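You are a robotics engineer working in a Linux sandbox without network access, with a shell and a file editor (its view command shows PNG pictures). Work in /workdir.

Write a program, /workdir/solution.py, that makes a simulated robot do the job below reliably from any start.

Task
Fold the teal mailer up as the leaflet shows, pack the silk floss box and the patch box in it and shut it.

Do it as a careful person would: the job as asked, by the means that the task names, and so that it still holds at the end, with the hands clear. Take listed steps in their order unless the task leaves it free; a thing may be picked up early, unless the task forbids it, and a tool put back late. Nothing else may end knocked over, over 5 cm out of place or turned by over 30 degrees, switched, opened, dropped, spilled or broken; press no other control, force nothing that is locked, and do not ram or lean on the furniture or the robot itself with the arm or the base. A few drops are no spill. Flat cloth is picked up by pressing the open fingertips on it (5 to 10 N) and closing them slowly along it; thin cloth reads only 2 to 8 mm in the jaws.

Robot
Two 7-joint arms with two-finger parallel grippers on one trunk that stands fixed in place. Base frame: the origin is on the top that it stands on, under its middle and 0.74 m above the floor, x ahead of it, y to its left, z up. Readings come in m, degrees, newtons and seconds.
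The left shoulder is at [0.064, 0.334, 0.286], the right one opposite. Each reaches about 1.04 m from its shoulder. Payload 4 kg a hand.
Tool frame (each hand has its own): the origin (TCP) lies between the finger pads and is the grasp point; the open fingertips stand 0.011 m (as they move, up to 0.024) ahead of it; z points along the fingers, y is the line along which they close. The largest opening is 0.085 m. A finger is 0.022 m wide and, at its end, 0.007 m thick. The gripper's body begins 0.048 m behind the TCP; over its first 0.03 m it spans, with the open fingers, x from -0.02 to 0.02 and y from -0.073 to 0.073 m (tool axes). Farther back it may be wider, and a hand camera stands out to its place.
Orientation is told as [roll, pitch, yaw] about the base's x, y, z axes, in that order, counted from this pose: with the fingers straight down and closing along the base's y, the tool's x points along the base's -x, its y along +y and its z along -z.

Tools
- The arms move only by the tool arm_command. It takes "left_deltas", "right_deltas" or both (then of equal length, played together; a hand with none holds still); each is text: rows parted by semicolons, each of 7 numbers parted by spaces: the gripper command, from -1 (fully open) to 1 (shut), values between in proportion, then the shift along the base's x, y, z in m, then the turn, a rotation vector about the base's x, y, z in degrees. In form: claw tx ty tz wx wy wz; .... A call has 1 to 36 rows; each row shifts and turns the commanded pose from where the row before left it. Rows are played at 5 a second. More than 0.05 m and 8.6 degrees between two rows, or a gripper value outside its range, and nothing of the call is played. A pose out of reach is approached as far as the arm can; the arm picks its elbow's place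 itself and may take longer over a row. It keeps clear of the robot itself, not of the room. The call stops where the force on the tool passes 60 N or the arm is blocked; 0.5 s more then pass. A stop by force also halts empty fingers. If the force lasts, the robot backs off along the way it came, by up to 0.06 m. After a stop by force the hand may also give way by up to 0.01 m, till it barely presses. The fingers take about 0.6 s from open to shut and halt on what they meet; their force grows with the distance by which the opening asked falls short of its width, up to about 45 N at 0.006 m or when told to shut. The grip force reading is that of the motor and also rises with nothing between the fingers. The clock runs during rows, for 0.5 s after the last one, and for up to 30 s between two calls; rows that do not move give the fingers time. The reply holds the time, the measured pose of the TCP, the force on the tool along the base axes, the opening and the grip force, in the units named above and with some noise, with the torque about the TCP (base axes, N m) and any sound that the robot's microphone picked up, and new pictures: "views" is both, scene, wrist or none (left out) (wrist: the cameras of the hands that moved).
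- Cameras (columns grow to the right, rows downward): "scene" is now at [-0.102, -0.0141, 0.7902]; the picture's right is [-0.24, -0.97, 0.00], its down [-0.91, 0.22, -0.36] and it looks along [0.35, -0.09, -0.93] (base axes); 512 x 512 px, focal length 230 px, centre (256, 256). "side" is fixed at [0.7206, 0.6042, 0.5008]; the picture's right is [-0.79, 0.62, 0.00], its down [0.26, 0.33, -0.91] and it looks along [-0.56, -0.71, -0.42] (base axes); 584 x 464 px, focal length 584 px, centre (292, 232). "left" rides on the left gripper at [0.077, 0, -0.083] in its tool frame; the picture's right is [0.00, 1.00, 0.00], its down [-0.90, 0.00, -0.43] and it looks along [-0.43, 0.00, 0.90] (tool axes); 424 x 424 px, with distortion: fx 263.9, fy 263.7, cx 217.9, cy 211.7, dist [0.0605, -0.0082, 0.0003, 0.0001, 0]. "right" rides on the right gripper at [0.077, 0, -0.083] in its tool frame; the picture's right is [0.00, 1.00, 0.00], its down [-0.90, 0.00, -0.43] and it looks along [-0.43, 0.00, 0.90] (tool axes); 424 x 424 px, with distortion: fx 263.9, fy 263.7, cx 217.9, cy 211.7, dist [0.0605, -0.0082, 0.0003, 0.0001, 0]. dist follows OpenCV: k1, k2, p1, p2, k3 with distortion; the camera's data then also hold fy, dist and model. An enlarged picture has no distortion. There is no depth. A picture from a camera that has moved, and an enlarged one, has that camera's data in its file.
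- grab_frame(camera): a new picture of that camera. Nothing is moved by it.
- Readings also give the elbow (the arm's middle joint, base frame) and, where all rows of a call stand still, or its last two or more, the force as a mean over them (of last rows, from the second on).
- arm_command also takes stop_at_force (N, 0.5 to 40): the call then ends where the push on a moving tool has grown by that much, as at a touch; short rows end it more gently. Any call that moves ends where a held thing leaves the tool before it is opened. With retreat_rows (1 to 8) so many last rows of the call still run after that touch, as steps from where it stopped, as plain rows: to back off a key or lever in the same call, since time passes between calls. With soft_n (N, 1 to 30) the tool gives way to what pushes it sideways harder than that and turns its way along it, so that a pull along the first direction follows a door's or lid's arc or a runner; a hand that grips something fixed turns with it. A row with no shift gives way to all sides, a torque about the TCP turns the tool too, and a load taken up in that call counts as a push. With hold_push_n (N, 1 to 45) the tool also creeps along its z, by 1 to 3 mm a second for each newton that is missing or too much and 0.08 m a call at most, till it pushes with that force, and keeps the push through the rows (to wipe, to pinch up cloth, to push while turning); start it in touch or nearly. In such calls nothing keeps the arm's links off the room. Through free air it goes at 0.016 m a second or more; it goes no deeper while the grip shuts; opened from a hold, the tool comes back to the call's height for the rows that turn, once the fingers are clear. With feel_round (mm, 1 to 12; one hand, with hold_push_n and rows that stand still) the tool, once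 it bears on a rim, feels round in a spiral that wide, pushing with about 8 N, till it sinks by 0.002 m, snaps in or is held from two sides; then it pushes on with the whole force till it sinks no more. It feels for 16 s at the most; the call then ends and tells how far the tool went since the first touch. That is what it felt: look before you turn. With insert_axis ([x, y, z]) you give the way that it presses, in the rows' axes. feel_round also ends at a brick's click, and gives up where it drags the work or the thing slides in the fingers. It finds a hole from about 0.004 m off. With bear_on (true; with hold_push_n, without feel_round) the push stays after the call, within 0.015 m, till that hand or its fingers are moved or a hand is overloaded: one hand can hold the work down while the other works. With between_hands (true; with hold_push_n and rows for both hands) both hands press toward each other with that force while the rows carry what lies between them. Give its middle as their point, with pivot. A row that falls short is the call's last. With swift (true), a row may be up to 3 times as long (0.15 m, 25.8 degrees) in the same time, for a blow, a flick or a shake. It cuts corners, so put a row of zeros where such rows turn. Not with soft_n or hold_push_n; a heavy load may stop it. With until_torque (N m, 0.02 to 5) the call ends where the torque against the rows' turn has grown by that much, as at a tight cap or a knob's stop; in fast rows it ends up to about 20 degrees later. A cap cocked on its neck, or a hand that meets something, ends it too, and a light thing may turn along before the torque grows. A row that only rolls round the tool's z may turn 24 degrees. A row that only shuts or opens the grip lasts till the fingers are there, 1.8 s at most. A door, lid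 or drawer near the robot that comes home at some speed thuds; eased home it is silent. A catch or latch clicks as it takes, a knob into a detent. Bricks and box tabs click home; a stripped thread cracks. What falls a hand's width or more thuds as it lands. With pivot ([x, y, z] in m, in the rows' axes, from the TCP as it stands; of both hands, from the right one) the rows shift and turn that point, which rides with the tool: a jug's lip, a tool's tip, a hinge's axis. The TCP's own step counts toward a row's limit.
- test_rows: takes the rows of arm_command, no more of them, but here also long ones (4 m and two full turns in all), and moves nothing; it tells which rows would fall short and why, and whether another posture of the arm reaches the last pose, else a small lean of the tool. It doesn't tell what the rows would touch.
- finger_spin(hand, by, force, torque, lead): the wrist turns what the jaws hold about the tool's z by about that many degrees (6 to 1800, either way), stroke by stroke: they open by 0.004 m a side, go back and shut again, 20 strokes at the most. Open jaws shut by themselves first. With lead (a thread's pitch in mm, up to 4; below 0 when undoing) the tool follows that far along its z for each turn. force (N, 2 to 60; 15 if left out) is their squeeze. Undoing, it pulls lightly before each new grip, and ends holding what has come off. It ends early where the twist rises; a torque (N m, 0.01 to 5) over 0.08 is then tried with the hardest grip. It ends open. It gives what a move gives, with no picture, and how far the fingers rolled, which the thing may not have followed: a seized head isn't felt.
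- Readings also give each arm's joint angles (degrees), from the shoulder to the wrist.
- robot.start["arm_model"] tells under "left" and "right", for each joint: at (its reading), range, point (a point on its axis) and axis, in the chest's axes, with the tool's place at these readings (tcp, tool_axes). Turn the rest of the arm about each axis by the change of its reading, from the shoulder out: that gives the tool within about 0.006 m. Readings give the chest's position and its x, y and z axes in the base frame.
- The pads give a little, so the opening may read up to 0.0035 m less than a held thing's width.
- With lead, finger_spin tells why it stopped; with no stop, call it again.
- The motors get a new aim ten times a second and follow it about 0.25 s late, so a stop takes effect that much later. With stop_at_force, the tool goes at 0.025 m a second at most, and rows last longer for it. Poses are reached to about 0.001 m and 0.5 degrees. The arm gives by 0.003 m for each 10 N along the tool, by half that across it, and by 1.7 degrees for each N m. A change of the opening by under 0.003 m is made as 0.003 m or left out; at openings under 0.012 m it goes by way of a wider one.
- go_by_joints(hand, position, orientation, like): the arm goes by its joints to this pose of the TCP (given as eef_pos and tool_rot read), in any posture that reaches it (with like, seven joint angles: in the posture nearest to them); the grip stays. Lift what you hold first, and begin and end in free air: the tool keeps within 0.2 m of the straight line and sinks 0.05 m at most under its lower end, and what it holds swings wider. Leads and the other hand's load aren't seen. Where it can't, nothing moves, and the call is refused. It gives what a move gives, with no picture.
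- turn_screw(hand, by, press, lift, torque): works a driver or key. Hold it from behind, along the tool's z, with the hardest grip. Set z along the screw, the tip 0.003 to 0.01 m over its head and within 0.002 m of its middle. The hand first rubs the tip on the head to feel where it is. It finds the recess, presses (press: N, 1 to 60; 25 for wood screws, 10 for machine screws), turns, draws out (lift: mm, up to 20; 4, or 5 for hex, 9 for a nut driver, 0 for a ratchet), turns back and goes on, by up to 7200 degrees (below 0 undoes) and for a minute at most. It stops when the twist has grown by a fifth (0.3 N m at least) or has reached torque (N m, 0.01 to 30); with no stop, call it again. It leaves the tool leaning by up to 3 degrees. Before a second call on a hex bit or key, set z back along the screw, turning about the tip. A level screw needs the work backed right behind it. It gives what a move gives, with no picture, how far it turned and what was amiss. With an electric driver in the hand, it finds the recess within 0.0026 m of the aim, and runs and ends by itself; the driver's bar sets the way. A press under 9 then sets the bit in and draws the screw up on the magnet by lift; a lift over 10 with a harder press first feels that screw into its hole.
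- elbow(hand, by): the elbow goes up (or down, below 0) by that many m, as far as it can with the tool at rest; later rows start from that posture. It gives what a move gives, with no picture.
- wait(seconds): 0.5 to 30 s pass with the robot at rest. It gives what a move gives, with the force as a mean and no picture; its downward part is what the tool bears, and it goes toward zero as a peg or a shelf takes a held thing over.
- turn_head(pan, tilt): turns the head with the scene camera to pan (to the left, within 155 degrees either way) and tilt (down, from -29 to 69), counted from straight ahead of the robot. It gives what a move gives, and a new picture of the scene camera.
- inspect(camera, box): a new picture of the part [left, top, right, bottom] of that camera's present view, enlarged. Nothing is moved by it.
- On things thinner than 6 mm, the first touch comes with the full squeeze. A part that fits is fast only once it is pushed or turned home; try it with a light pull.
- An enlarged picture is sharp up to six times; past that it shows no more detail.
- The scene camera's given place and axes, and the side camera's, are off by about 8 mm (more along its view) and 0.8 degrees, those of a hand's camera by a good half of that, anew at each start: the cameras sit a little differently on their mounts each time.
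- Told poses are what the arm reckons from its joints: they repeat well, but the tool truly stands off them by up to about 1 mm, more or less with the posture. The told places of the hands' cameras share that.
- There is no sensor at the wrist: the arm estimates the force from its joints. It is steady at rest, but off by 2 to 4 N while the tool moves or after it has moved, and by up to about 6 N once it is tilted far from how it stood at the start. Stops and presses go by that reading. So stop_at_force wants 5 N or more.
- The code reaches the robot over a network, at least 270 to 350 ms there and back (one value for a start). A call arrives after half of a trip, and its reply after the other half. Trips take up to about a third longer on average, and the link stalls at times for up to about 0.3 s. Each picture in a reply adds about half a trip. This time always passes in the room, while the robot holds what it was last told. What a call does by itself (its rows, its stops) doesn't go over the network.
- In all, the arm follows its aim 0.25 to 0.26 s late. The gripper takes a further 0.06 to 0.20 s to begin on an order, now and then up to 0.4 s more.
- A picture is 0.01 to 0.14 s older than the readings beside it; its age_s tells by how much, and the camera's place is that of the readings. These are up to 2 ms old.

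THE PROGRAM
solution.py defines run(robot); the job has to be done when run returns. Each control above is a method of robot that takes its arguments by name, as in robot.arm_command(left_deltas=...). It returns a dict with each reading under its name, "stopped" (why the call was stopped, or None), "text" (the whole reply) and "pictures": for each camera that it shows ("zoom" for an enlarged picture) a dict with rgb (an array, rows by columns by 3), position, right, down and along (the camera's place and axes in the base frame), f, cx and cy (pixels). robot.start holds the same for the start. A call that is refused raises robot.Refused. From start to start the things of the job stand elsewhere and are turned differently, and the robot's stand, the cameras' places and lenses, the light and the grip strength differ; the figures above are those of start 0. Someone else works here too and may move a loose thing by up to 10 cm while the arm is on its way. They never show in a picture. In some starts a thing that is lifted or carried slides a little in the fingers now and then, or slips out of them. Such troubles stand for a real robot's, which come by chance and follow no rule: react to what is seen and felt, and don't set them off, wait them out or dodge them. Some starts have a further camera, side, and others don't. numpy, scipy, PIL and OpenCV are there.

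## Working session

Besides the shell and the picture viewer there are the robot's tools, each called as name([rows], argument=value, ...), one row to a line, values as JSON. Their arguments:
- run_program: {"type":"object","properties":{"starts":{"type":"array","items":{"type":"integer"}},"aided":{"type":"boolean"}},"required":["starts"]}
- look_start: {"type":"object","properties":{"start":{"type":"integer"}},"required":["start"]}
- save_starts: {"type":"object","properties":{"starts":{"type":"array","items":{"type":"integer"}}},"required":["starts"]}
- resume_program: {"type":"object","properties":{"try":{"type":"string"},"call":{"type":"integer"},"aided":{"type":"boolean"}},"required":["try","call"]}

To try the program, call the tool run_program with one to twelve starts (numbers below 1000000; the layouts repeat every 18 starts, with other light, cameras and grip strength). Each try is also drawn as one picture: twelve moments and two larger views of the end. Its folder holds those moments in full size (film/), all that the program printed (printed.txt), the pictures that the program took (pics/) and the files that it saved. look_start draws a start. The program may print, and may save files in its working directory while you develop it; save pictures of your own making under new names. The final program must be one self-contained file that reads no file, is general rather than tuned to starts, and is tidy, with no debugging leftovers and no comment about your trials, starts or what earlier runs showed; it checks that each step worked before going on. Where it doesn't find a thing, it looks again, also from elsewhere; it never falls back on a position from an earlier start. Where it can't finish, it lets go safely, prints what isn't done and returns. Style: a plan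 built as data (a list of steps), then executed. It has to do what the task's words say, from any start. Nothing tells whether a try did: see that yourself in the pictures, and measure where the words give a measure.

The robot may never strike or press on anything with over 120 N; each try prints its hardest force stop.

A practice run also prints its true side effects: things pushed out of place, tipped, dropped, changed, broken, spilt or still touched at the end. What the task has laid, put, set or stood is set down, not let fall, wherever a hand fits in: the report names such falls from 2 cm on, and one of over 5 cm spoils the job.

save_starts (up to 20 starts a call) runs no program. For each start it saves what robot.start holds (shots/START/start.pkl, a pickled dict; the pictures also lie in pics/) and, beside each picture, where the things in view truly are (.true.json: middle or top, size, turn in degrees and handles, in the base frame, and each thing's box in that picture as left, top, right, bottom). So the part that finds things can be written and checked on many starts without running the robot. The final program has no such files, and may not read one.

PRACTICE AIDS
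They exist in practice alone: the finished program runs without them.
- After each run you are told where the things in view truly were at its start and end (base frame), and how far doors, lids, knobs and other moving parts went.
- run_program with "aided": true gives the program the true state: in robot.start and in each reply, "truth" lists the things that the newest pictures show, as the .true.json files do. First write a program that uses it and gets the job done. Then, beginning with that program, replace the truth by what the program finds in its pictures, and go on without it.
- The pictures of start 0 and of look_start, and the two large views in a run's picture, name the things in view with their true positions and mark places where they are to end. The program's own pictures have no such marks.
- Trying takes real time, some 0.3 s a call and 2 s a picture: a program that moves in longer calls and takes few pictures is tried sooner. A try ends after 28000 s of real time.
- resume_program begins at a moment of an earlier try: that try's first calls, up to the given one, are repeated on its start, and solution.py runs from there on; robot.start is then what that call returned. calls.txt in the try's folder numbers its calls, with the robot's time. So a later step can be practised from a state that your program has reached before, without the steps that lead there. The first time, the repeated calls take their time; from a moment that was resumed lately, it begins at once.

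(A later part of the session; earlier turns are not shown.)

```bash
cd /workdir && ls && wc -l src/*.py dev/*.py && cat mk.sh && cat lg.sh
```

```text
dev
last.sh
lg.sh
log.txt
mk.sh
mkx.sh
old
pics
runs
shots
show.py
solution.py
src
start0
v
    92 src/a_head.py
   136 src/b_model.py
   360 src/c_arms.py
    62 src/d_eyes.py
    87 src/d_fit.py
   159 src/d_sight.py
   118 src/d_things.py
   131 src/e_push.py
   153 src/e_skill.py
    76 src/e_wall.py
    78 src/f_carry.py
    74 src/g_front.py
    92 src/h_side.py
    73 src/i_lid.py
   153 src/j_pack.py
    47 src/k_shut.py
   130 src/l_job.py
    94 src/m_plan.py
    17 dev/a.py
     6 dev/cal.py
    21 dev/dry.py
    32 dev/e1.py
    11 dev/e10.py
    11 dev/e11.py
    17 dev/e12.py
    12 dev/e13.py
    18 dev/e14.py
    22 dev/e15.py
    18 dev/e16.py
    12 dev/e17.py
    14 dev/e18.py
    13 dev/e19.py
    17 dev/e2.py
    33 dev/e3.py
    15 dev/e4.py
    14 dev/e5.py
    16 dev/e6.py
    24 dev/e7.py
    19 dev/e8.py
    14 dev/e9.py
     9 dev/ed.py
    39 dev/kin.py
    24 dev/ld.py
    75 dev/lib0.py
    74 dev/lib1.py
    33 dev/mock.py
    14 dev/r2.py
    14 dev/rect.py
     4 dev/seq.py
     7 dev/sh.py
    91 dev/spy.py
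    10 dev/t.py
    14 dev/t_ear.py
    12 dev/t_front.py
    12 dev/t_push.py
    22 dev/tab.py
    20 dev/top.py
    16 dev/tr.py
     5 dev/w.py
     2 dev/w2.py
     8 dev/x1.py
  2996 total
(cat src/*.py dev/spy.py; echo; echo "$1") > solution.py
# sh lg.sh RUNPREFIX [width]
for d in $(ls -d runs/$1*); do echo $d; cat $d/log.txt | sed 's/?//g' | sed -E "s/ [fb]e[+-]=(89|90|91)//g; s/o[+-]=(89|90) t[+-]=9[0-9] i[+-]=8[0-9]/W/g; s/front=(89|90) //" | cut -c1-${2:-200}; done
```

```bash
cd /workdir && cat src/a_head.py src/b_model.py src/c_arms.py
```

```text
"""Fold the teal mailer as its leaflet shows, pack the two boxes in it and shut it.

Lengths are in metres and angles in degrees.  The mailer's own frame has its origin on the
table under the middle of its floor, x along its length and y from the front wall to the lid.
"""
import itertools
import re
from collections import namedtuple
from contextlib import contextmanager
from functools import cached_property, partial

import cv2
import numpy as np
from scipy.optimize import least_squares
from scipy.spatial.distance import cdist
from scipy.spatial.transform import Rotation

# ---------------------------------------------------------------- geometry

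X, Y, UP = np.eye(3)
LEVEL = np.zeros(3)


class Failure(Exception):
    """A step could not be carried out."""


def sin(angle):
    return np.sin(np.radians(angle))


def cos(angle):
    return np.cos(np.radians(angle))


def wrap(angle):
    return (angle + 180) % 360 - 180


def norm(v):
    return np.linalg.norm(v, axis=-1)


def unit(v):
    return np.asarray(v, float) / max(norm(v), 1e-12)


def cross(a, b):
    return np.array([a[1] * b[2] - a[2] * b[1], a[2] * b[0] - a[0] * b[2],
                     a[0] * b[1] - a[1] * b[0]])


def flat(v):
    return np.asarray(v, float) * [1, 1, 0]


def heading(azimuth):
    return np.array([cos(azimuth), sin(azimuth), 0.0])


def azimuth_of(v):
    return np.degrees(np.arctan2(v[1], v[0]))


def turn(vector):
    """The matrix of a rotation vector."""
    return cv2.Rodrigues(np.radians(np.asarray(vector, float)))[0]


def turn_between(start, end):
    return Rotation.from_matrix(end @ start.T).as_rotvec(degrees=True)


def rod(start, end, radius):
    """Obstacles are rows of spheres (x, y, z, radius); these fill a rod with round ends."""
    count = int(norm(np.subtract(end, start)) / max(0.6 * radius, 0.008)) + 2
    return np.c_[np.linspace(start, end, count), np.full(count, radius)]


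def joined(*obstacles):
    return np.vstack([np.zeros((0, 4)), *obstacles])


def placed_spheres(spheres, R, t):
    return np.c_[spheres[:, :3] @ R.T + t, spheres[:, 3]]


def clearance(some, others):
    gaps = cdist(some[:, :3], others[:, :3]) - some[:, 3:] - others[:, 3]
    return gaps.min(initial=1.0)


# ---------------------------------------------------------------- the mailer

CARD = 0.003                    # thickness
HALF_LENGTH, HALF_WIDTH = 0.0833, 0.0475        # of the floor, from crease to crease
WALL = 0.0568                   # height of a wall
EAR_X, EAR = 0.080, 0.0427      # where an ear's crease is, and its length
TOP, INNER = 0.0068, 0.0538     # the strip on top of a side wall, and the inner wall
LID, TUCK = 0.0912, 0.050
WING_X, WING = 0.0723, 0.047
LID_Y = HALF_WIDTH + WALL       # where the lid begins in the flat blank
TUCK_END = LID_Y + LID + TUCK
INNER_X = HALF_LENGTH + WALL + TOP
RIM_X, RIM_Z = HALF_LENGTH - TOP / 2, WALL + CARD       # the top of a finished side wall
SLOT_X, SLOT_SIZE = 0.0772, (0.0046, 0.022)     # the slots in the floor for the inner walls' tabs
SIDES = (1, -1)

Panel = namedtuple("Panel", "parent crease outward outline")


def both_halves(half):
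    return half + [(-x, y) for x, y in reversed(half)]


def cut_blank():
    """The panels as they lie in the flat blank, each after the one that it hangs on."""
    a, b = HALF_LENGTH, HALF_WIDTH
    top_x, inner_x, end_x = a + WALL, a + WALL + TOP, a + WALL + TOP + INNER
    tuck_y, end_y = LID_Y + LID, LID_Y + LID + TUCK
    ear = [(EAR_X, 0.0505), (0.119, 0.0505), (0.1227, 0.054), (0.1227, 0.0862),
           (0.098, 0.1005), (EAR_X, 0.1018)]
    wing = [(WING_X, 0.107), (0.0775, 0.1072), (0.088, 0.1115), (0.100, 0.121),
            (0.1105, 0.1325), (0.1193, 0.1455), (0.1193, 0.1715), (WING_X, 0.188)]
    panels = {
        "floor": (None, (0, 0), Y, both_halves([(a, -b), (a, b)])),
        "front": ("floor", (0, -b), -Y, both_halves(
            [(EAR_X, -b), (EAR_X, -0.1035), (0.0103, -0.1035), (0.0085, -0.0975),
             (0.004, -0.094)])),
        "back": ("floor", (0, b), Y, both_halves([(EAR_X, b), (EAR_X, LID_Y)])),
        "lid": ("back", (0, LID_Y), Y, both_halves([(WING_X, LID_Y), (WING_X, tuck_y)])),
        "tuck": ("lid", (0, tuck_y), Y, both_halves(
            [(0.067, tuck_y), (0.067, 0.2255), (0.0655, 0.2332), (0.0611, 0.2396),
             (0.0547, 0.244), (0.047, end_y)]))}
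    for s in SIDES:
        for name, parent, x, outline in (
                ("front ear", "front", EAR_X, [(x, -y) for x, y in ear]),
                ("back ear", "back", EAR_X, ear),
                ("wing", "lid", WING_X, wing),
                ("outer", "floor", a,
                 [(a, -0.0487), (top_x, -0.0487), (top_x, 0.0487), (a, 0.0487)]),
                ("top", ("outer", s), top_x,
                 [(top_x, -0.0445), (inner_x, -0.0445), (inner_x, 0.0445), (top_x, 0.0445)]),
                ("inner", ("top", s), inner_x,
                 [(inner_x, -0.044), (end_x, -0.0417), (end_x, 0.0417), (inner_x, 0.044)])):
            panels[name, s] = (parent, (s * x, 0), s * X, [(s * u, v) for u, v in outline])
    return {name: Panel(parent, np.r_[crease, CARD / 2], outward,
                        np.array([(u, v, CARD / 2) for u, v in outline]))
            for name, (parent, crease, outward, outline) in panels.items()}


def fill(outline):
    """Small spheres along an outline and over the area inside it."""
    rim = joined(*(rod(a, b, 0.002) for a, b in zip(outline, np.roll(outline, -1, 0))))
    contour = np.float32(outline[:, :2] * 1000)
    grid = itertools.product(*(np.arange(v.min() + 0.007, v.max(), 0.012) for v in outline.T[:2]))
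    return joined(rim, *([x, y, CARD / 2, 0.002] for x, y in grid
                         if cv2.pointPolygonTest(contour, (x * 1000, y * 1000), True) > 3))


PANELS = cut_blank()
PANEL_SPHERES = {name: fill(panel.outline) for name, panel in PANELS.items()}


class Mailer:
    """Where the mailer stands and how far each of its creases is folded."""

    def __init__(self, middle, yaw, folds=None):
        self.middle, self.yaw = flat(middle), wrap(yaw)
        self.folds = {**dict.fromkeys(PANELS, 0.0), **(folds or {})}
        self.axes = turn(yaw * UP)
        self.x, self.y = self.axes.T[:2]

    def at(self, x, y, z=0.0):
        return self.middle + self.axes @ [x, y, z]

    def folded(self, folds):
        return Mailer(self.middle, self.yaw, {**self.folds, **folds})

    def moved(self, middle, yaw):
        return Mailer(middle, yaw, self.folds)

    @cached_property
    def placings(self):
        """Per panel, the turn and shift that take it from the flat blank to the base frame."""
        placed = {None: (self.axes, self.middle)}
        for name, panel in PANELS.items():
            R, t = placed[panel.parent]
            fold = turn(cross(panel.outward, UP) * self.folds[name])
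            placed[name] = (R @ fold, t + R @ (panel.crease - fold @ panel.crease))
        return placed

    def on(self, name, x, y, lift=0.0):
        """Where a point of the flat blank is now; lift is toward the panel's inner face."""
        R, t = self.placings[name]
        return R @ [x, y, CARD / 2 + lift] + t

    def outlines(self):
        placed = self.placings
        return {name: panel.outline @ placed[name][0].T + placed[name][1]
                for name, panel in PANELS.items()}

    def spheres(self, names=PANELS):
        """The raised parts of these panels, as obstacles."""
        placed = self.placings
        cloud = joined(*(placed_spheres(PANEL_SPHERES[name], *placed[name]) for name in names))
        return cloud[cloud[:, 2] > 0.007]

    def is_at(self, place, distance):
        return norm(self.middle - place.middle) + 0.0015 * abs(wrap(self.yaw - place.yaw)) < distance

    def holds(self, point):
        """Whether a point is well inside the walls, seen from above."""
        x, y, _ = self.axes.T @ (point - self.middle)
        return abs(x) < 0.04 and abs(y) < 0.028


BOX_SIZES = {"silk floss box": (0.105, 0.050, 0.016), "patch box": (0.085, 0.052, 0.016)}
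Box = namedtuple("Box", "middle axes size")


def box_spheres(box):
    half = np.array(box.size) / 2 - 0.006
    grid = np.array([(x, y, 0) for x in np.linspace(-half[0], half[0], 8)
                     for y in np.linspace(-half[1], half[1], 4)])
    return np.c_[grid @ box.axes.T + box.middle, np.full(len(grid), 0.009)]


# ---------------------------------------------------------------- arms and hands

HANDS = ("left", "right")
CAMERAS = ("scene", *HANDS)
OTHER = {"left": "right", "right": "left"}
WIDEST = 0.085
PAD_WIDTH, PAD_THICKNESS = 0.022, 0.0047
UPPER_ARM, FOREARM, HAND_LENGTH = 0.4208, 0.3143, 0.3095
POINTING_DOWN = np.diag([-1.0, 1.0, -1.0])

# The post that carries the scene camera: its foot, its bracket and its pole.
POST = joined(rod((0, 0, 0), (0, 0, 0.03), 0.05), rod((-0.06, 0, 0.1), (0.045, 0, 0.1), 0.025),
              rod((-0.02, 0, 0.1), (-0.11, 0, 0.85), 0.028))
# The cameras look down, so the arms keep out of the upper space farther ahead.
UNSEEN = rod((0.62, -1, 0.56), (0.62, 1, 0.56), 0.12)
# Spheres (tool x, y, z, radius) round the gripper's body, its cameras and the wrist.
HAND_BODY = np.array(
    [(0, 0, -0.085, 0.039), (0, 0, -0.125, 0.044), (0, 0, -0.17, 0.047), (0, 0, -0.215, 0.047),
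     (0, 0, -0.26, 0.047), (0, 0, -0.31, 0.06), (0.08, 0, -0.09, 0.024),
     (0.055, 0, -0.115, 0.018), (0.058, 0.028, -0.16, 0.022), (0.058, -0.028, -0.16, 0.022),
     (-0.043, 0, -0.105, 0.021), (0, 0.047, -0.068, 0.018), (0, -0.047, -0.068, 0.018),
     (0, 0.04, -0.09, 0.022), (0, -0.04, -0.09, 0.022), (0, 0.033, -0.047, 0.016),
     (0, -0.033, -0.047, 0.016)])

CAMERA_IN_TOOL = np.array([0.077, 0, -0.083])

Pose = namedtuple("Pose", "p R gap")


def tip_reach(gap):
    """How far the fingertips stand ahead of the TCP at this opening."""
    return np.sqrt(0.0575 ** 2 - (gap / 2 - 0.0055) ** 2) - 0.033


def attitude(camera, lean=LEVEL):
    """Tool axes: camera toward one level direction, wrist leaning by another (in degrees)."""
    x = unit(flat(camera))
    return turn(cross(UP, lean)) @ np.c_[x, cross(-UP, x), -UP]


def tip_at(point, R, gap=0.0, x=0.0, y=0.0):
    """The pose that puts the place (x, y) of the plane of the fingertips on a point."""
    return Pose(point - R @ [x, y, tip_reach(gap)], R, gap)


def tip_of(pose, x=0.0, y=0.0):
    return pose.p + pose.R @ [x, y, tip_reach(pose.gap)]


def tip_corners(R, gap=0.0):
    """The outer corners of the fingertips, from the point between them."""
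    return np.array([R @ [i * PAD_WIDTH / 2, j * (gap / 2 + PAD_THICKNESS), 0]
                     for i in SIDES for j in SIDES])


def shifted(pose, by):
    return pose._replace(p=pose.p + by)


def backed_off(pose, by):
    return shifted(pose, -by * pose.R[:, 2])


def standing(point, R, gap=0.0):
    """The pose in which the lowest corner of the fingertips is at a point's height."""
    return tip_at(point - tip_corners(R, gap)[:, 2].min() * UP, R, gap)


def poking(point, R):
    """The pose in which the lowest edge or corner of the shut fingertips is on a point."""
    corners = tip_corners(R)
    weights = np.exp(-corners[:, 2] / 0.001)
    return standing(point - flat(weights @ corners) / weights.sum(), R)


def looking(eye, target, above=UP):
    """The pose in which the hand camera, at `eye`, sees a target clear of the fingers."""
    sight = unit(target - eye)
    across = unit(cross(sight, above))
    pointing = turn(12 * across) @ sight
    R = np.c_[cross(across, pointing), across, pointing]
    return Pose(eye - R @ CAMERA_IN_TOOL, R, 0.0)


def above_table(pose):
    lowest = tip_of(pose)[2] + tip_corners(pose.R, pose.gap)[:, 2].min()
    return shifted(pose, max(0, 0.001 - lowest) * UP)


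def hand_spheres(pose):
    reach = tip_reach(pose.gap)
    fingers = [(0, s * (pose.gap / 2 + out), reach - back, radius) for s in SIDES
               for out, back, radius in ((0.002, 0.011, 0.011), (0.006, 0.03, 0.013),
                                         (0.015, 0.052, 0.018))]
    return placed_spheres(np.vstack([fingers, HAND_BODY]), pose.R, pose.p)


Posture = namedtuple("Posture", "elbow wrist slack zero_roll")


class Arm:
    """One arm, reckoned with its elbow up, and the pose that its hand was last sent to."""

    def __init__(self, start, side):
        model = start["arm_model"][side]
        points = np.array(model["point"]) @ np.array(start["chest axes"]) + start["chest position"]
        self.shoulder = np.r_[points[0, :2], points[1, 2]]
        self.sign = 1 if side == "left" else -1
        self.base = rod(flat(self.shoulder), self.shoulder, 0.052)
        self.parked = Pose(np.array([0.27, self.sign * 0.54, 0.31]), attitude(X), 0.0)
        self.watching = looking(np.array([0.34, self.sign * 0.27, 0.35]), np.array([0.17, 0, 0.05]),
                                X + self.sign * Y)
        self.pose = None
        self.pressing = None
        self.cargo = joined()

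    def take(self, spheres, pose):
        """From now on these spheres ride with the hand as they stand to it in this pose."""
        self.cargo = np.c_[(spheres[:, :3] - pose.p) @ pose.R, spheres[:, 3]]

    def posture(self, p, pointing):
        """Elbow and wrist for a hand, with the degrees left to the joints' ends."""
        wrist = p - HAND_LENGTH * pointing
        span = np.clip(norm(wrist - self.shoulder), 0.12, UPPER_ARM + FOREARM - 1e-3)
        along = unit(wrist - self.shoulder)
        ahead = (UPPER_ARM ** 2 - FOREARM ** 2 + span ** 2) / (2 * span)
        elbow = (self.shoulder + ahead * along
                 + np.sqrt(UPPER_ARM ** 2 - ahead ** 2) * unit(UP - along[2] * along))
        forearm = unit(wrist - elbow)
        bend, cock = np.degrees(np.arccos(np.clip(
            [unit(elbow - self.shoulder) @ forearm, forearm @ pointing], -1, 1)))
        slack = min(145 - bend, bend - 20, 117 - cock, cock - 12,
                    300 * (norm(flat(wrist - self.shoulder)) - 0.12))
        return Posture(elbow, wrist, slack, unit(forearm - (forearm @ pointing) * pointing))

    def roll(self, pose):
        """The angle of the last joint."""
        zero, (camera, _, pointing) = self.posture(pose.p, pose.R[:, 2]).zero_roll, pose.R.T
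        return np.degrees(np.arctan2(cross(zero, camera) @ pointing, zero @ camera))

    def slack(self, pose):
        return min(self.posture(pose.p, pose.R[:, 2]).slack, (170 - abs(self.roll(pose))) / 2)

    def links(self, pose):
        elbow, wrist = self.posture(pose.p, pose.R[:, 2])[:2]
        return joined(rod(self.shoulder, elbow, 0.07), rod(elbow, wrist, 0.055))

    def spheres(self, pose):
        return joined(self.base, self.links(pose), hand_spheres(pose))

    def room(self, pose, obstacles):
        """The least distance of hand and arm from the obstacles and from the arm's own base."""
        hand = joined(hand_spheres(pose), placed_spheres(self.cargo, pose.R, pose.p))
        return min(clearance(joined(hand, self.links(pose)), obstacles), clearance(hand, self.base),
                   (hand[6:, 2] - hand[6:, 3]).min())

    def blend(self, start, end, rolls, swing=False):
        """Poses from start to end, straight or swinging round the base, rolling evenly."""
        angles = [azimuth_of(pose.p - self.shoulder) * swing for pose in (start, end)]
        (p0, z0), (p1, z1) = (np.array([pose.p - self.shoulder, pose.R[:, 2]]) @ turn(angle * UP)
                              for pose, angle in zip((start, end), angles))
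        count = int(max(norm(end.p - start.p) / 0.04, abs(rolls[1] - rolls[0]) / 15,
                        abs(angles[1] - angles[0]) / 8, norm(z1 - z0) / 0.12)) + 1
        poses = []
        for k in np.arange(1, count) / count:
            swung = turn(np.interp(k, (0, 1), angles) * UP)
            p, z = self.shoulder + swung @ (p0 + k * (p1 - p0)), swung @ unit(z0 + k * (z1 - z0))
            x = turn(z * np.interp(k, (0, 1), rolls)) @ self.posture(p, z).zero_roll
            poses.append(Pose(p, np.c_[x, cross(z, x), z], end.gap))
        return poses + [end]


class Rig:
    """Moves both hands through lists of absolute poses and keeps what the robot reports."""

    def __init__(self, robot):
        self.robot = robot
        self.reading = robot.start
        self.arms = {side: Arm(robot.start, side) for side in HANDS}
        self.furniture = UNSEEN
        for side, arm in self.arms.items():
            arm.pose = self.measured(side)

    def note(self, reply):
        self.reading = reply
        return reply

    def wait(self, seconds):
        self.note(self.robot.wait(seconds=seconds))

    def measured(self, side):
        R = Rotation.from_euler("xyz", self.reading[side + "_tool_rot"], degrees=True).as_matrix()
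        return Pose(np.array(self.reading[side + "_eef_pos"]), R @ POINTING_DOWN,
                    float(np.clip(self.reading[side + "_finger_gap"], 0, WIDEST)))

    def steps(self, side, path, step):
        """The path cut into poses that are one row apart."""
        pose, poses = self.arms[side].pose, []
        for goal in path:
            spin = turn_between(pose.R, goal.R)
            count = max(1, int(np.ceil(max(norm(goal.p - pose.p) / step, norm(spin) / 8.4) - 1e-6)))
            poses += [Pose(pose.p + k * (goal.p - pose.p), turn(k * spin) @ pose.R, goal.gap)
                      for k in np.arange(1, count + 1) / count]
            pose = goal
        return poses

    def play(self, side, path, step=0.03, **options):
        """Follow a path, `step` metres a row; tells why the hand was stopped, if it was.

        Card that slides off the fingers ends a call too; then the rest is played."""
        arm, stops = self.arms[side], 0
        while path:
            path = self.steps(side, path, step)
            poses = [arm.pose] + path[:36]
            shifts = np.diff(np.round([pose.p - arm.pose.p for pose in poses], 4), axis=0)
            rows = [np.r_[1 - 2 * b.gap / WIDEST, shift, turn_between(a.R, b.R)]
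                    for a, b, shift in zip(poses, poses[1:], shifts)]
            text = "; ".join(" ".join(f"{v:.5f}" for v in row) for row in rows)
            reply = self.note(self.robot.arm_command(
                **{side + "_deltas": text}, views="none", **options))
            stopped = reply["stopped"]
            if "out of reach" in reply["text"] and norm(self.measured(side).p - poses[-1].p) > 0.004:
                stopped = stopped or "out of reach"
            if not stopped:
                arm.pose, path = poses[-1]._replace(p=arm.pose.p + shifts.sum(0)), path[36:]
                continue
            row = re.search(r"row (\d+)", stopped)
            done = min(int(row.group(1)), len(rows)) - 1 if row else 0
            arm.pose, stops = self.measured(side)._replace(gap=path[done].gap), stops + 1
            if "left the tool" not in stopped or len(arm.cargo) or stops > 5:
                return stopped
            if not arm.pressing:
                self.keep_pressing(OTHER[side])
            path = path[done:]
        return None

    def move(self, side, path, step=0.03):
        stopped = self.play(side, path, step)
        if stopped:
            raise Failure(f"the {side} hand was stopped: {stopped}")

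    def withdraw(self, side, by, gap=None, step=0.02):
        """Back the hand off from where it is."""
        pose, self.arms[side].pressing = self.arms[side].pose, None
        self.play(side, [Pose(self.measured(side).p + by, pose.R, pose.gap if gap is None else gap)],
                  step)

    def obstacles(self, side, *things, alone=False):
        other = self.arms[OTHER[side]]
        return joined(POST, self.furniture, other.spheres(other.parked if alone else other.pose),
                      *things)

    def fits(self, side, poses, *things, room=0.008, alone=False):
        """Whether the arm can take these poses; `alone` reckons with the other one parked."""
        arm = self.arms[side]
        if any(arm.slack(pose) < 2 for pose in poses):
            return False
        obstacles = self.obstacles(side, *things, alone=alone)
        return all(arm.room(pose, obstacles) > room for pose in poses)

    def routes(self, side, goal):
        """Ways to a pose: straight, then ever higher and wider arches."""
        arm = self.arms[side]
        start = arm.pose._replace(gap=goal.gap)
        roll = arm.roll(start)
        roll += 360 * round((arm.sign * self.reading[side + "_joint angles"][6] - roll) / 360)
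        rolls = (roll, arm.roll(goal))
        yield arm.blend(start, goal, rolls)
        for height, bulge, swing in itertools.product(
                (0.12, 0.2, 0.28), (0, 0.08, 0.16), (False, True)):
            a, b = (shifted(pose, max(0, height - pose.p[2]) * UP) for pose in (start, goal))
            turns = (roll + wrap(arm.roll(a) - roll), rolls[1] + wrap(arm.roll(b) - rolls[1]))
            over = arm.blend(a, b, turns, swing)
            over = [shifted(pose, bulge * sin(180 * (i + 1) / len(over)) * X)
                    for i, pose in enumerate(over)]
            yield (arm.blend(start, a, (roll, turns[0])) + over
                   + arm.blend(b, goal, (turns[1], rolls[1])))
        chance = np.random.default_rng(0)
        for _ in range(150):
            a, b = (Pose(pose.p - chance.uniform(0.02, 0.2) * pose.R[:, 2] + chance.normal(0, 0.04, 3),
                         turn(chance.normal(0, 12, 3)) @ pose.R, goal.gap) for pose in (start, goal))
            turns = (roll + wrap(arm.roll(a) - roll), rolls[1] + wrap(arm.roll(b) - rolls[1]))
            yield (arm.blend(start, a, (roll, turns[0])) + arm.blend(a, b, turns, chance.random() < 0.5)
                   + arm.blend(b, goal, (turns[1], rolls[1])))

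    def find_route(self, side, goal, *things):
        """The roomiest way to a pose, clear of the robot, the furniture and the things, or None."""
        arm, obstacles = self.arms[side], self.obstacles(side, *things)

        def margin(pose):
            return min(arm.room(pose, obstacles), arm.slack(pose) / 450)

        ends = [(pose.p, margin(pose) - 0.002) for pose in (arm.pose._replace(gap=goal.gap), goal)]
        best = (-0.016, None)
        for route in self.routes(side, goal):
            merit = np.inf
            for pose in route:
                wanted = min(0.02, *(had + 0.1 * norm(pose.p - p) for p, had in ends))
                merit = min(merit, margin(pose) - wanted)
                if merit <= best[0]:
                    break
            best = max(best, (merit, route), key=lambda entry: entry[0])
            if merit >= 0:
                break
        if best[0] < 0: print('TIGHT',side,round(best[0],4),arm.pose.p,goal.p) #DBG
        return best[1]

    def travel(self, side, goal, *things):
        route = self.find_route(side, goal, *things)
        if not route:
            raise Failure(f"no free way for the {side} hand")
        self.move(side, route, 0.048)

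    def is_near(self, side, pose, distance):
        now = self.arms[side].pose
        return norm(now.p - pose.p) + norm(turn_between(now.R, pose.R)) / 500 < distance

    def go(self, side, goal, *things):
        """Travel to a pose; the other hand is parked first if it is in the way."""
        if self.is_near(side, goal, 0.004):
            return
        route = self.fits(side, [goal], room=0.002) and self.find_route(side, goal, *things)
        if route:
            self.move(side, route, 0.048)
        else:
            self.travel(OTHER[side], self.arms[OTHER[side]].parked, *things)
            self.travel(side, goal, *things)

    def make_room(self, side, path, *things):
        """Park the other hand if this one would meet it on a path."""
        if not self.fits(side, path, room=0.02):
            self.go(OTHER[side], self.arms[OTHER[side]].parked, *things)

    def press(self, side, pose):
        """Bear down where the fingertips just touch in this pose; the arm is the spring."""
        self.move(side, [shifted(pose, 0.006 * UP)])
        self.move(side, [shifted(pose, -0.009 * UP)] * 2, 0.005)
        self.arms[side].pressing = self.arms[side].pose

    def keep_pressing(self, side):
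        """A stop takes the load off both arms, so a hand that holds the work presses anew."""
        arm = self.arms[side]
        arm.pose = self.measured(side)._replace(gap=arm.pose.gap)
        if arm.pressing:
            self.play(side, [arm.pressing], 0.005)

    def let_go(self):
        """Put down what the hands hold and draw them back from whatever they touch."""
        for side in sorted(HANDS, key=lambda side: self.arms[side].pressing is not None):
            arm, pose = self.arms[side], self.measured(side)
            if len(arm.cargo) and pose.gap > 0.04:
                height = placed_spheres(arm.cargo, pose.R, pose.p)[:, 2].min() - 0.008
                self.play(side, [shifted(arm.pose, -height * UP)], 0.01, stop_at_force=8)
            arm.cargo = joined()
            if pose.p[2] < 0.26:
                gripping = pose.gap > arm.pose.gap + 0.0015
                self.withdraw(side, LEVEL, min(WIDEST, pose.gap + 0.012 * gripping))
                self.withdraw(side, 0.04 * UP - 0.04 * pose.R[:, 2])
```

```bash
cd /workdir && cat src/d_eyes.py src/d_fit.py src/d_sight.py src/d_things.py
```

```text
# ---------------------------------------------------------------- cameras

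# axes: right, down, along; robot: spheres round those of its parts that may hide something
View = namedtuple("View", "camera rgb position axes f centre robot")


def view_of(camera, picture, robot=None):
    return View(camera, picture["rgb"], np.array(picture["position"]),
                np.array([picture["right"], picture["down"], picture["along"]]),
                picture["f"], np.array([picture["cx"], picture["cy"]]), robot)


def project(view, points):
    local = (points - view.position) @ view.axes.T
    return view.centre + view.f * local[..., :2] / np.maximum(local[..., 2:], 0.01)


def corrected(view, error):
    """A view whose camera sits off its told place by a shift and a turn in its own axes."""
    return view._replace(position=view.position + error[:3] @ view.axes,
                         axes=turn(error[3:]) @ view.axes)


class Eyes:
    """Takes undistorted pictures of parts of the room, with the cameras' errors taken out."""

    def __init__(self, rig):
        self.rig = rig
        self.errors = {camera: np.zeros(6) for camera in CAMERAS}
        self.frames = {side: view_of(side, rig.robot.grab_frame(camera=side)["pictures"][side])
                       for side in HANDS}
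        self.held = {side: rig.measured(side) for side in HANDS}
        self.turn_head(0)

    def turn_head(self, pan):
        reply = self.rig.note(self.rig.robot.turn_head(pan=pan, tilt=69))
        self.frames["scene"] = view_of("scene", reply["pictures"]["scene"])

    def frame(self, camera):
        """The camera's whole view, from where it is now."""
        frame = self.frames[camera]
        if camera in HANDS:
            then, now = self.held[camera], self.rig.measured(camera)
            spin = now.R @ then.R.T
            return frame._replace(position=now.p + spin @ (frame.position - then.p),
                                  axes=frame.axes @ spin.T)
        return frame

    def snapshot(self, camera, points=None):
        """A picture of all the camera's view, or of the part that holds these points."""
        rig, frame = self.rig, self.frame(camera)
        size = len(frame.rgb)
        pixels = np.array([[0, 0], [size, size]]) if points is None else project(frame, points)
        low, high = np.clip([pixels.min(0), pixels.max(0)], 0, size)
        span = int(np.clip(max(high - low), size / 5, size))
        corner = np.clip((low + high - span) / 2, 0, size - span).astype(int).tolist()
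        reply = rig.robot.inspect(camera=camera, box=corner + [v + span for v in corner])
        robot = joined(POST[POST[:, 2] < 0.5],
                       *(arm.spheres(rig.measured(side)) for side, arm in rig.arms.items()))
        return corrected(view_of(camera, reply["pictures"]["zoom"], robot), self.errors[camera])


# ---------------------------------------------------------------- fitting drawings to pictures

def tealness(rgb):
    """About 0.45 on the mailer, 0 on grey things and -0.4 on wood."""
    r, g, b = cv2.split(np.float32(rgb))
    return (np.minimum(g, b) - r) / (g + 10)


def ramp(values, low, high):
    return np.uint8(255 * np.clip((values - low) / (high - low), 0, 1))


def covered(view, spheres, margin=0.008):
    """The pixels in which these spheres appear."""
    size = len(view.rgb)
    grid = (np.arange(0, size, 4) + 1.5)
    pixels = np.dstack(np.meshgrid(grid, grid))
    rays = np.dstack([(pixels - view.centre) / view.f, np.ones(pixels.shape[:2])]) @ view.axes
    toward, radii = spheres[:, :3] - view.position, spheres[:, 3] + margin
    outside = norm(toward) > radii + 0.02
    grazing = np.sqrt(norm(toward[outside]) ** 2 - radii[outside] ** 2)
    hits = (rays / norm(rays)[..., None] @ toward[outside].T > grazing).any(-1)
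    return cv2.resize(np.uint8(hits), (size, size), interpolation=cv2.INTER_NEAREST) > 0


def raster(view, points):
    """Pixel places in sixteenths, as OpenCV's drawing takes them."""
    return np.int32(np.clip(16 * project(view, points), -1e5, 1e5))


class Evidence:
    """Where a picture shows a thing's colour, and where something else may be hiding it."""

    def __init__(self, view, seen, hidden, target):
        self.view, self.seen, self.hidden = view, seen, np.uint8(hidden)
        self.pixel = 1000 * max(norm(target - view.position), 0.15) / view.f     # in millimetres
        self.shrunk = [seen]
        for _ in range(6):
            self.shrunk.append(cv2.pyrDown(self.shrunk[-1]))

    def misfit(self, drawing, blur):
        """Blurred differences of a drawing; their squares add up to an area in square mm."""
        level = int(np.clip(np.round(np.log2(1700 * blur / self.pixel)), 1, 6))
        image = cv2.copyTo(self.seen, self.hidden, drawing)
        for _ in range(level):
            image = cv2.pyrDown(image)
        return (np.float32(image) - self.shrunk[level]).ravel() * (self.pixel * 2 ** level / 255)


def misfit_of(evidences, drawings, blur):
    return np.concatenate([evidence.misfit(drawing, blur)
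                           for evidence, drawing in zip(evidences, drawings)])


def borne_out(evidences, drawings):
    """The share of the drawings, where nothing hides them, that has the colour in the pictures."""
    seen = visible = 0.0
    for evidence, drawing in zip(evidences, drawings):
        inside = (drawing > 0) & (evidence.hidden == 0)
        visible += inside.sum() * evidence.pixel ** 2
        seen += (evidence.seen[inside] > 127).sum() * evidence.pixel ** 2
    return seen / (visible + 1)


def descend(misfit, values, per_metre, blurs, free=None):
    """Gauss-Newton steps on misfit(values, blur), from coarse to fine.

    `per_metre` tells how much each value has to change to shift the drawing by a metre."""
    values = np.array(values, float)
    for blur in blurs:
        nudges = np.diag(0.7 * blur * np.asarray(per_metre))[slice(None) if free is None else free]
        now = misfit(values, blur)
        for _ in range(6):
            slopes = np.array([misfit(values + nudge, blur) - misfit(values - nudge, blur)
                               for nudge in nudges]) / 2
            curvature = np.float64(slopes @ slopes.T)
            step = -np.linalg.solve(curvature + 0.01 * np.diag(np.diag(curvature) + 1), slopes @ now)
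            tried = [values + share * np.clip(step, -4, 4) @ nudges for share in (0.4, 1, 2)]
            best = min(((misfit(v, blur), v) for v in tried), key=lambda entry: entry[0] @ entry[0])
            if best[0] @ best[0] >= now @ now:
                break
            now, values = best
            if abs(step).max() < 0.25:
                break
    return values


# ---------------------------------------------------------------- seeing the mailer

def cut_edges():
    """Short pieces of the card's cut edges: their panels' numbers, corners and outward normals."""
    slot = np.array([(1, 1), (1, -1), (-1, -1), (-1, 1)]) * SLOT_SIZE / 2
    pieces = [(0, [(s * SLOT_X + 0.7 * x, y, CARD) for x, y in slot], UP) for s in SIDES]
    for number, (name, panel) in enumerate(PANELS.items()):
        creases = [other for other in PANELS.values() if other.parent == name]
        creases += [panel] * (panel.parent is not None)
        winding = np.sign(cv2.contourArea(np.float32(panel.outline[:, :2]), oriented=True))
        for a, b in zip(panel.outline, np.roll(panel.outline, -1, 0)):
            if not any(abs(([a, b] - other.crease) @ other.outward).max() < 1e-5 for other in creases):
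                ends = np.linspace(a, b, int(norm(b - a) / 0.009) + 2)
                pieces += [(number, [p - CARD / 2 * UP, q - CARD / 2 * UP, q + CARD / 2 * UP,
                                     p + CARD / 2 * UP], winding * unit(cross(b - a, UP)))
                           for p, q in zip(ends, ends[1:])]
    return map(np.array, zip(*pieces))


def panel_map():
    """Which panel each square millimetre of the flat blank belongs to, from -0.3 m on."""
    numbers = np.full((600, 600), -1, np.int32)
    for number, panel in enumerate(PANELS.values()):
        cv2.fillPoly(numbers, [np.int32(1000 * panel.outline[:, :2] + 300)], number)
    return numbers


EDGE_PANELS, EDGE_CORNERS, EDGE_NORMALS = cut_edges()
PANEL_MAP = panel_map()
CREASES = list(PANELS)[1:]
# How far the farthest card that a crease moves is from it, about.
LEVERS = np.array([{"back": 0.14, "lid": 0.11, "outer": 0.09}.get(
    name if isinstance(name, str) else name[0], 0.045) for name in CREASES])


def draw_mailer(views, mailer):
    """Per view, a picture of where the mailer is teal: on its faces, but not on its cut edges."""
    R, t = map(np.array, zip(*(mailer.placings[name] for name in PANELS)))
    faces = [(panel.outline + side * CARD / 2 * UP) @ R[i].T + t[i]
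             for i, panel in enumerate(PANELS.values()) for side in SIDES]
    corners = EDGE_CORNERS @ R[EDGE_PANELS].transpose(0, 2, 1) + t[EDGE_PANELS, None]
    normals = np.einsum("nij,nj->ni", R[EDGE_PANELS], EDGE_NORMALS)
    middles, numbers = corners.mean(1) + 0.001 * normals, np.arange(len(PANELS))[:, None]
    ends = np.cumsum([len(face) for face in faces])[:-1]
    for view in views:
        image = np.zeros(view.rgb.shape[:2], np.uint8)
        for face in np.split(raster(view, np.vstack(faces)), ends):
            cv2.fillPoly(image, [face], 255, shift=4)
        facing = ((view.position - middles) * normals).sum(1) > 0
        eye, spots = ((points - t[:, None]) @ R for points in (view.position, middles[facing]))
        share = (eye[..., 2] - CARD / 2) / (eye[..., 2] - spots[..., 2] + 1e-9)
        crossings = np.int32(np.clip(1000 * (eye + share[..., None] * (spots - eye)) + 300, 0, 599))
        behind = ((PANEL_MAP[crossings[..., 1], crossings[..., 0]] == numbers)
                  & (share > 0) & (share < 0.998)).any(0)
        yield cv2.fillPoly(cv2.erode(image, None), list(raster(view, corners[facing][~behind])), 0,
                           shift=4)


def mailer_evidence(view, mailer, boxes=()):
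    teal = tealness(view.rgb)
    hidden = covered(view, view.robot) & (abs(teal) < 0.25)
    hidden |= covered(view, joined(*map(box_spheres, boxes))) & (teal < 0.25)
    return Evidence(view, ramp(teal, 0.1, 0.3), hidden, mailer.middle)


def mailer_values(mailer):
    return np.r_[mailer.middle[:2], mailer.yaw, [mailer.folds[name] for name in CREASES]]


def mailer_of(values):
    return Mailer([*values[:2], 0], values[2], dict(zip(CREASES, values[3:])))


MAILER_PER_METRE = np.r_[1, 1, np.degrees(1 / np.r_[0.12, LEVERS])]
PLACE = [0, 1, 2]


def search_mailer(view, guess):
    """The place at which the mailer, folded as guessed, best covers the teal in a scene picture."""
    top = view._replace(rgb=np.zeros((400, 400, 3)), axes=np.array([-Y, -X, -UP]), f=160,
                        centre=np.array([200.0, 240.0]))
    spread = np.array([(x, y, 0) for x in (0, 0.3) for y in (-0.3, 0.3)])
    warp = cv2.getPerspectiveTransform(*(np.float32(project(v, spread)) for v in (view, top)))
    evidence = mailer_evidence(view, guess)
    votes = cv2.warpPerspective(np.float32(evidence.seen / 255 - 0.5) * (1 - evidence.hidden),
                                warp, (400, 400))
    middle, best = project(top, guess.middle).astype(int), []
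    for yaw in range(0, 360, 10):
        drawing, = draw_mailer([top._replace(centre=top.centre - middle + 70)],
                               guess.moved(guess.middle, yaw))
        scores = cv2.filter2D(votes, -1, np.float32(drawing[:141, :141]), borderType=cv2.BORDER_CONSTANT)
        _, score, _, peak = cv2.minMaxLoc(scores)
        shift = (peak - middle) @ top.axes[:2] * top.position[2] / top.f
        best.append((score, guess.moved(guess.middle + shift, yaw)))
    return max(best, key=lambda entry: entry[0])[1]


def fit_place(evidences, mailer, blurs):
    views = [evidence.view for evidence in evidences]
    return mailer_of(descend(
        lambda values, blur: misfit_of(evidences, draw_mailer(views, mailer_of(values)), blur),
        mailer_values(mailer), MAILER_PER_METRE, blurs, PLACE))


def fit_folds(evidences, guess):
    """Fit place and folds; a fold that the pictures do not show stays as guessed."""
    views, expected = [evidence.view for evidence in evidences], mailer_values(guess)

    def misfit(values, blur):
        doubt = np.float32(4 * np.arcsinh((values - expected)[3:] / 8))
        return np.r_[misfit_of(evidences, draw_mailer(views, mailer_of(values)), blur), doubt]

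    values = descend(misfit, expected, MAILER_PER_METRE, (0.005,))
    for _ in range(3):
        before = values
        for i, nudge in enumerate(np.eye(len(values))[3:], 3):
            values = min([values] + [values + (angle - values[i]) * nudge
                                     for angle in range(-48, 175, 9)],
                         key=lambda values: norm(misfit(values, 0.004)))
        if abs(values - before).max() < 6:
            break
        values = descend(misfit, values, MAILER_PER_METRE, (0.005,))
    return mailer_of(descend(misfit, values, MAILER_PER_METRE, (0.0025,)))


def find_place(views, guess, boxes=()):
    """The mailer, folded as guessed, where the pictures show it near the guess; or None."""
    evidences = [mailer_evidence(view, guess, boxes) for view in views]
    mailer = fit_place(evidences, guess, (0.016, 0.005))
    return mailer if borne_out(evidences, draw_mailer(views, mailer)) > 0.85 else None


def track_mailer(views, guess, boxes):
    """The mailer's place and folds, or None if the pictures do not bear them out."""
    evidences = [mailer_evidence(view, guess, boxes) for view in views]
    mailer = fit_folds(evidences, fit_place(evidences, guess, (0.02, 0.008)))
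    print('   borne',round(borne_out(evidences, draw_mailer(views, mailer)),3)) if borne_out(evidences, draw_mailer(views, mailer))<0.955 else 0 #DBG
    return mailer if borne_out(evidences, draw_mailer(views, mailer)) > 0.935 else None


def calibrate(views, blank):
    """The blank's place and the cameras' errors that make all views of it agree."""
    evidences = [mailer_evidence(view, blank) for view in views]
    usual = np.concatenate([np.repeat([0.008, 0.8], 3) * (1 if camera == "scene" else 0.55)
                            for camera in CAMERAS])

    def unpack(values):
        return blank.moved([*values[:2], 0], values[2]), dict(zip(CAMERAS, values[3:].reshape(-1, 6)))

    def misfit(values, blur):
        mailer, errors = unpack(values)
        drawings = draw_mailer([corrected(view, errors[view.camera]) for view in views], mailer)
        return np.r_[misfit_of(evidences, drawings, blur), np.float32(3 * values[3:] / usual)]

    per_metre = np.r_[MAILER_PER_METRE[:3], np.tile([1, 1, 3, 120, 120, 400], len(CAMERAS))]
    return unpack(descend(misfit, np.r_[mailer_values(blank)[:3], 0 * usual], per_metre,
                          (0.012, 0.005, 0.002, 0.002)))


# ---------------------------------------------------------------- seeing the boxes and the table

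Table = namedtuple("Table", "outline furniture")


def colours(rgb):
    """Hue (0 is red, 1 yellow), saturation and brightness, counted from those of the table's wood."""
    r, g, b = cv2.split(np.float32(rgb))
    fullness = r - np.minimum(g, b)
    hue, saturation = (g - b) / (abs(fullness) + 3), fullness / (r + 10)
    wood = (saturation > 0.27) & (saturation < 0.56) & (hue > 0.3) & (hue < 0.67)
    return [values - np.median(np.r_[values[wood], usual])
            for values, usual in ((hue, 0.54), (saturation, 0.4), (np.log(r + 5), 5))]


def box_patches(name, rgb):
    """Outlines of the patches in a box's colour: pink, or yellower and fuller than the wood."""
    hue, saturation, _ = colours(rgb)
    mask = ((hue < -0.7) & (saturation > -0.15) if name == "patch box"
            else (hue > 0.085) & (saturation > 0.06))
    kernel = np.ones((3, 3))
    mask = cv2.morphologyEx(cv2.morphologyEx(np.uint8(mask), cv2.MORPH_CLOSE, kernel),
                            cv2.MORPH_OPEN, kernel)
    contours = cv2.findContours(mask, cv2.RETR_EXTERNAL, cv2.CHAIN_APPROX_SIMPLE)[0]
    return [cv2.convexHull(contour)[:, 0] for contour in contours if cv2.contourArea(contour) > 40]


def on_level(view, pixels, height):
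    """Where the rays through these pixels come down to a height."""
    rays = np.c_[(pixels - view.centre) / view.f, np.ones(len(pixels))] @ view.axes
    return view.position + rays * (height - view.position[2]) / np.minimum(rays[:, 2:], -0.01)


def box_guesses(name, view, mailer, support):
    """Where a box would lie, on the table or in the mailer, for each patch of about its size."""
    length, width, height = size = BOX_SIZES[name]
    for patch in box_patches(name, view.rgb):
        top = on_level(view, patch, support + height)
        if not mailer.holds(top.mean(0)):
            top = on_level(view, patch, height)
        (x, y), sides, angle = cv2.minAreaRect(np.float32(top[:, :2]))
        if 0.25 < np.prod(sides) / (length * width) < 2.5 and -0.1 < x < 0.6 and abs(y) < 0.9:
            yield Box(np.array([x, y, top[0, 2] - height / 2]),
                      turn((angle + 90 * (sides[0] < sides[1])) * UP), size)


def draw_box(views, box):
    corners = (list(itertools.product(SIDES, repeat=3)) * np.array(box.size) / 2) @ box.axes.T
    for view in views:
        ahead = (corners + box.middle - view.position) @ view.axes[2] > 0.03
        outline = cv2.convexHull(raster(view, corners + box.middle))
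        yield cv2.fillConvexPoly(np.zeros(view.rgb.shape[:2], np.uint8), outline,
                                 255 * int(ahead.all()), shift=4)


def fit_box(name, views, guess):
    """The box fitted to the pictures, and how well it and its colour overlap there."""
    evidences = []
    for view, drawing in zip(views, draw_box(views, guess)):
        seen, teal = np.zeros_like(drawing), tealness(view.rgb)
        for patch in box_patches(name, view.rgb):
            if (cv2.fillConvexPoly(np.zeros_like(drawing), patch, 255) & drawing).any():
                cv2.fillConvexPoly(seen, patch, 255)
        hidden = covered(view, view.robot) & (abs(teal) < 0.25)
        hidden |= cv2.dilate(np.uint8(teal > 0.25), np.ones((5, 5))) > 0
        evidences.append(Evidence(view, seen, hidden & (seen == 0), guess.middle))

    def box_of(values):
        return guess._replace(middle=np.r_[values[:2], guess.middle[2]], axes=turn(values[2] * UP))

    def misfit(values, blur):
        return misfit_of(evidences, draw_box(views, box_of(values)), blur)

    start = np.r_[guess.middle[:2], azimuth_of(guess.axes[:, 0])]
    values = min((descend(misfit, start + [0, 0, spin], [1, 1, 1400], (0.012, 0.004, 0.0015))
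                  for spin in (0, 90)), key=lambda values: norm(misfit(values, 0.0015)))
    area = sum(evidence.seen.sum() / 255 * evidence.pixel ** 2 for evidence in evidences)
    return box_of(values), 1 - norm(misfit(values, 0.0015)) ** 2 / area


def spot_box(name, views, mailer, support):
    """The box, if the pictures show at least half of it; `support` is the level in the mailer."""
    guesses = []
    for view in views:
        for guess in box_guesses(name, view, mailer, support):
            if all(norm(guess.middle - other.middle) > 0.03 for other in guesses):
                guesses.append(guess)
    fits = [fit_box(name, views, guess) for guess in guesses]
    print('   fits',name,[(b.middle[:2].round(3),round(o,2)) for b,o in fits]) if len(fits)!=1 or fits[0][1]<0.85 else 0 #DBG
    box, overlap = max(fits, key=lambda entry: entry[1], default=(None, 0))
    return box if overlap > 0.8 else None


def find_table(view):
    """The outline of the wooden top, and a wall that leans back wherever a thing stands ahead."""
    cell = 0.005
    xs, ys = np.arange(-0.3, 0.8, cell), np.arange(-1.1, 1.1, cell)
    pixels = np.float32(project(view, np.dstack([*np.meshgrid(xs, ys), np.zeros((len(ys), len(xs)))])))
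    hue, saturation, brightness = colours(view.rgb)
    wood = (abs(hue) < 0.13) & (abs(saturation) < 0.11) & (brightness > -0.5)
    grey = (saturation < -0.17) & (tealness(view.rgb) < 0.15) & ~covered(view, view.robot, 0.015)
    wood, grey = (cv2.morphologyEx(cv2.remap(np.uint8(mask), pixels, None, cv2.INTER_NEAREST),
                                   cv2.MORPH_OPEN, np.ones((4, 4)))
                  for mask in (wood, grey))
    parts = cv2.connectedComponents(wood)[1]
    near = np.isin(parts, parts[:, abs(xs - 0.15) < 0.1]) & (wood > 0)
    outline = cv2.convexHull(cv2.findNonZero(np.uint8(near)))
    top = cv2.erode(cv2.fillConvexPoly(np.zeros_like(wood), outline, 1), np.ones((9, 9)))
    taken = ((grey & top) * (xs > 0.27) > 0)[::4]
    feet = [(xs[row.argmax()], y) for y, row in zip(ys[::4], taken) if row.any()]
    return Table(np.float32(outline * cell + [xs[0], ys[0]]), joined(
        *(rod((x + 0.02, y, 0), (x + 0.115, y, 0.26), 0.022)[::2] for x, y in feet if x < 0.5)))


def is_on_table(table, point, margin):
    return cv2.pointPolygonTest(table.outline, tuple(point[:2]), True) > margin
```

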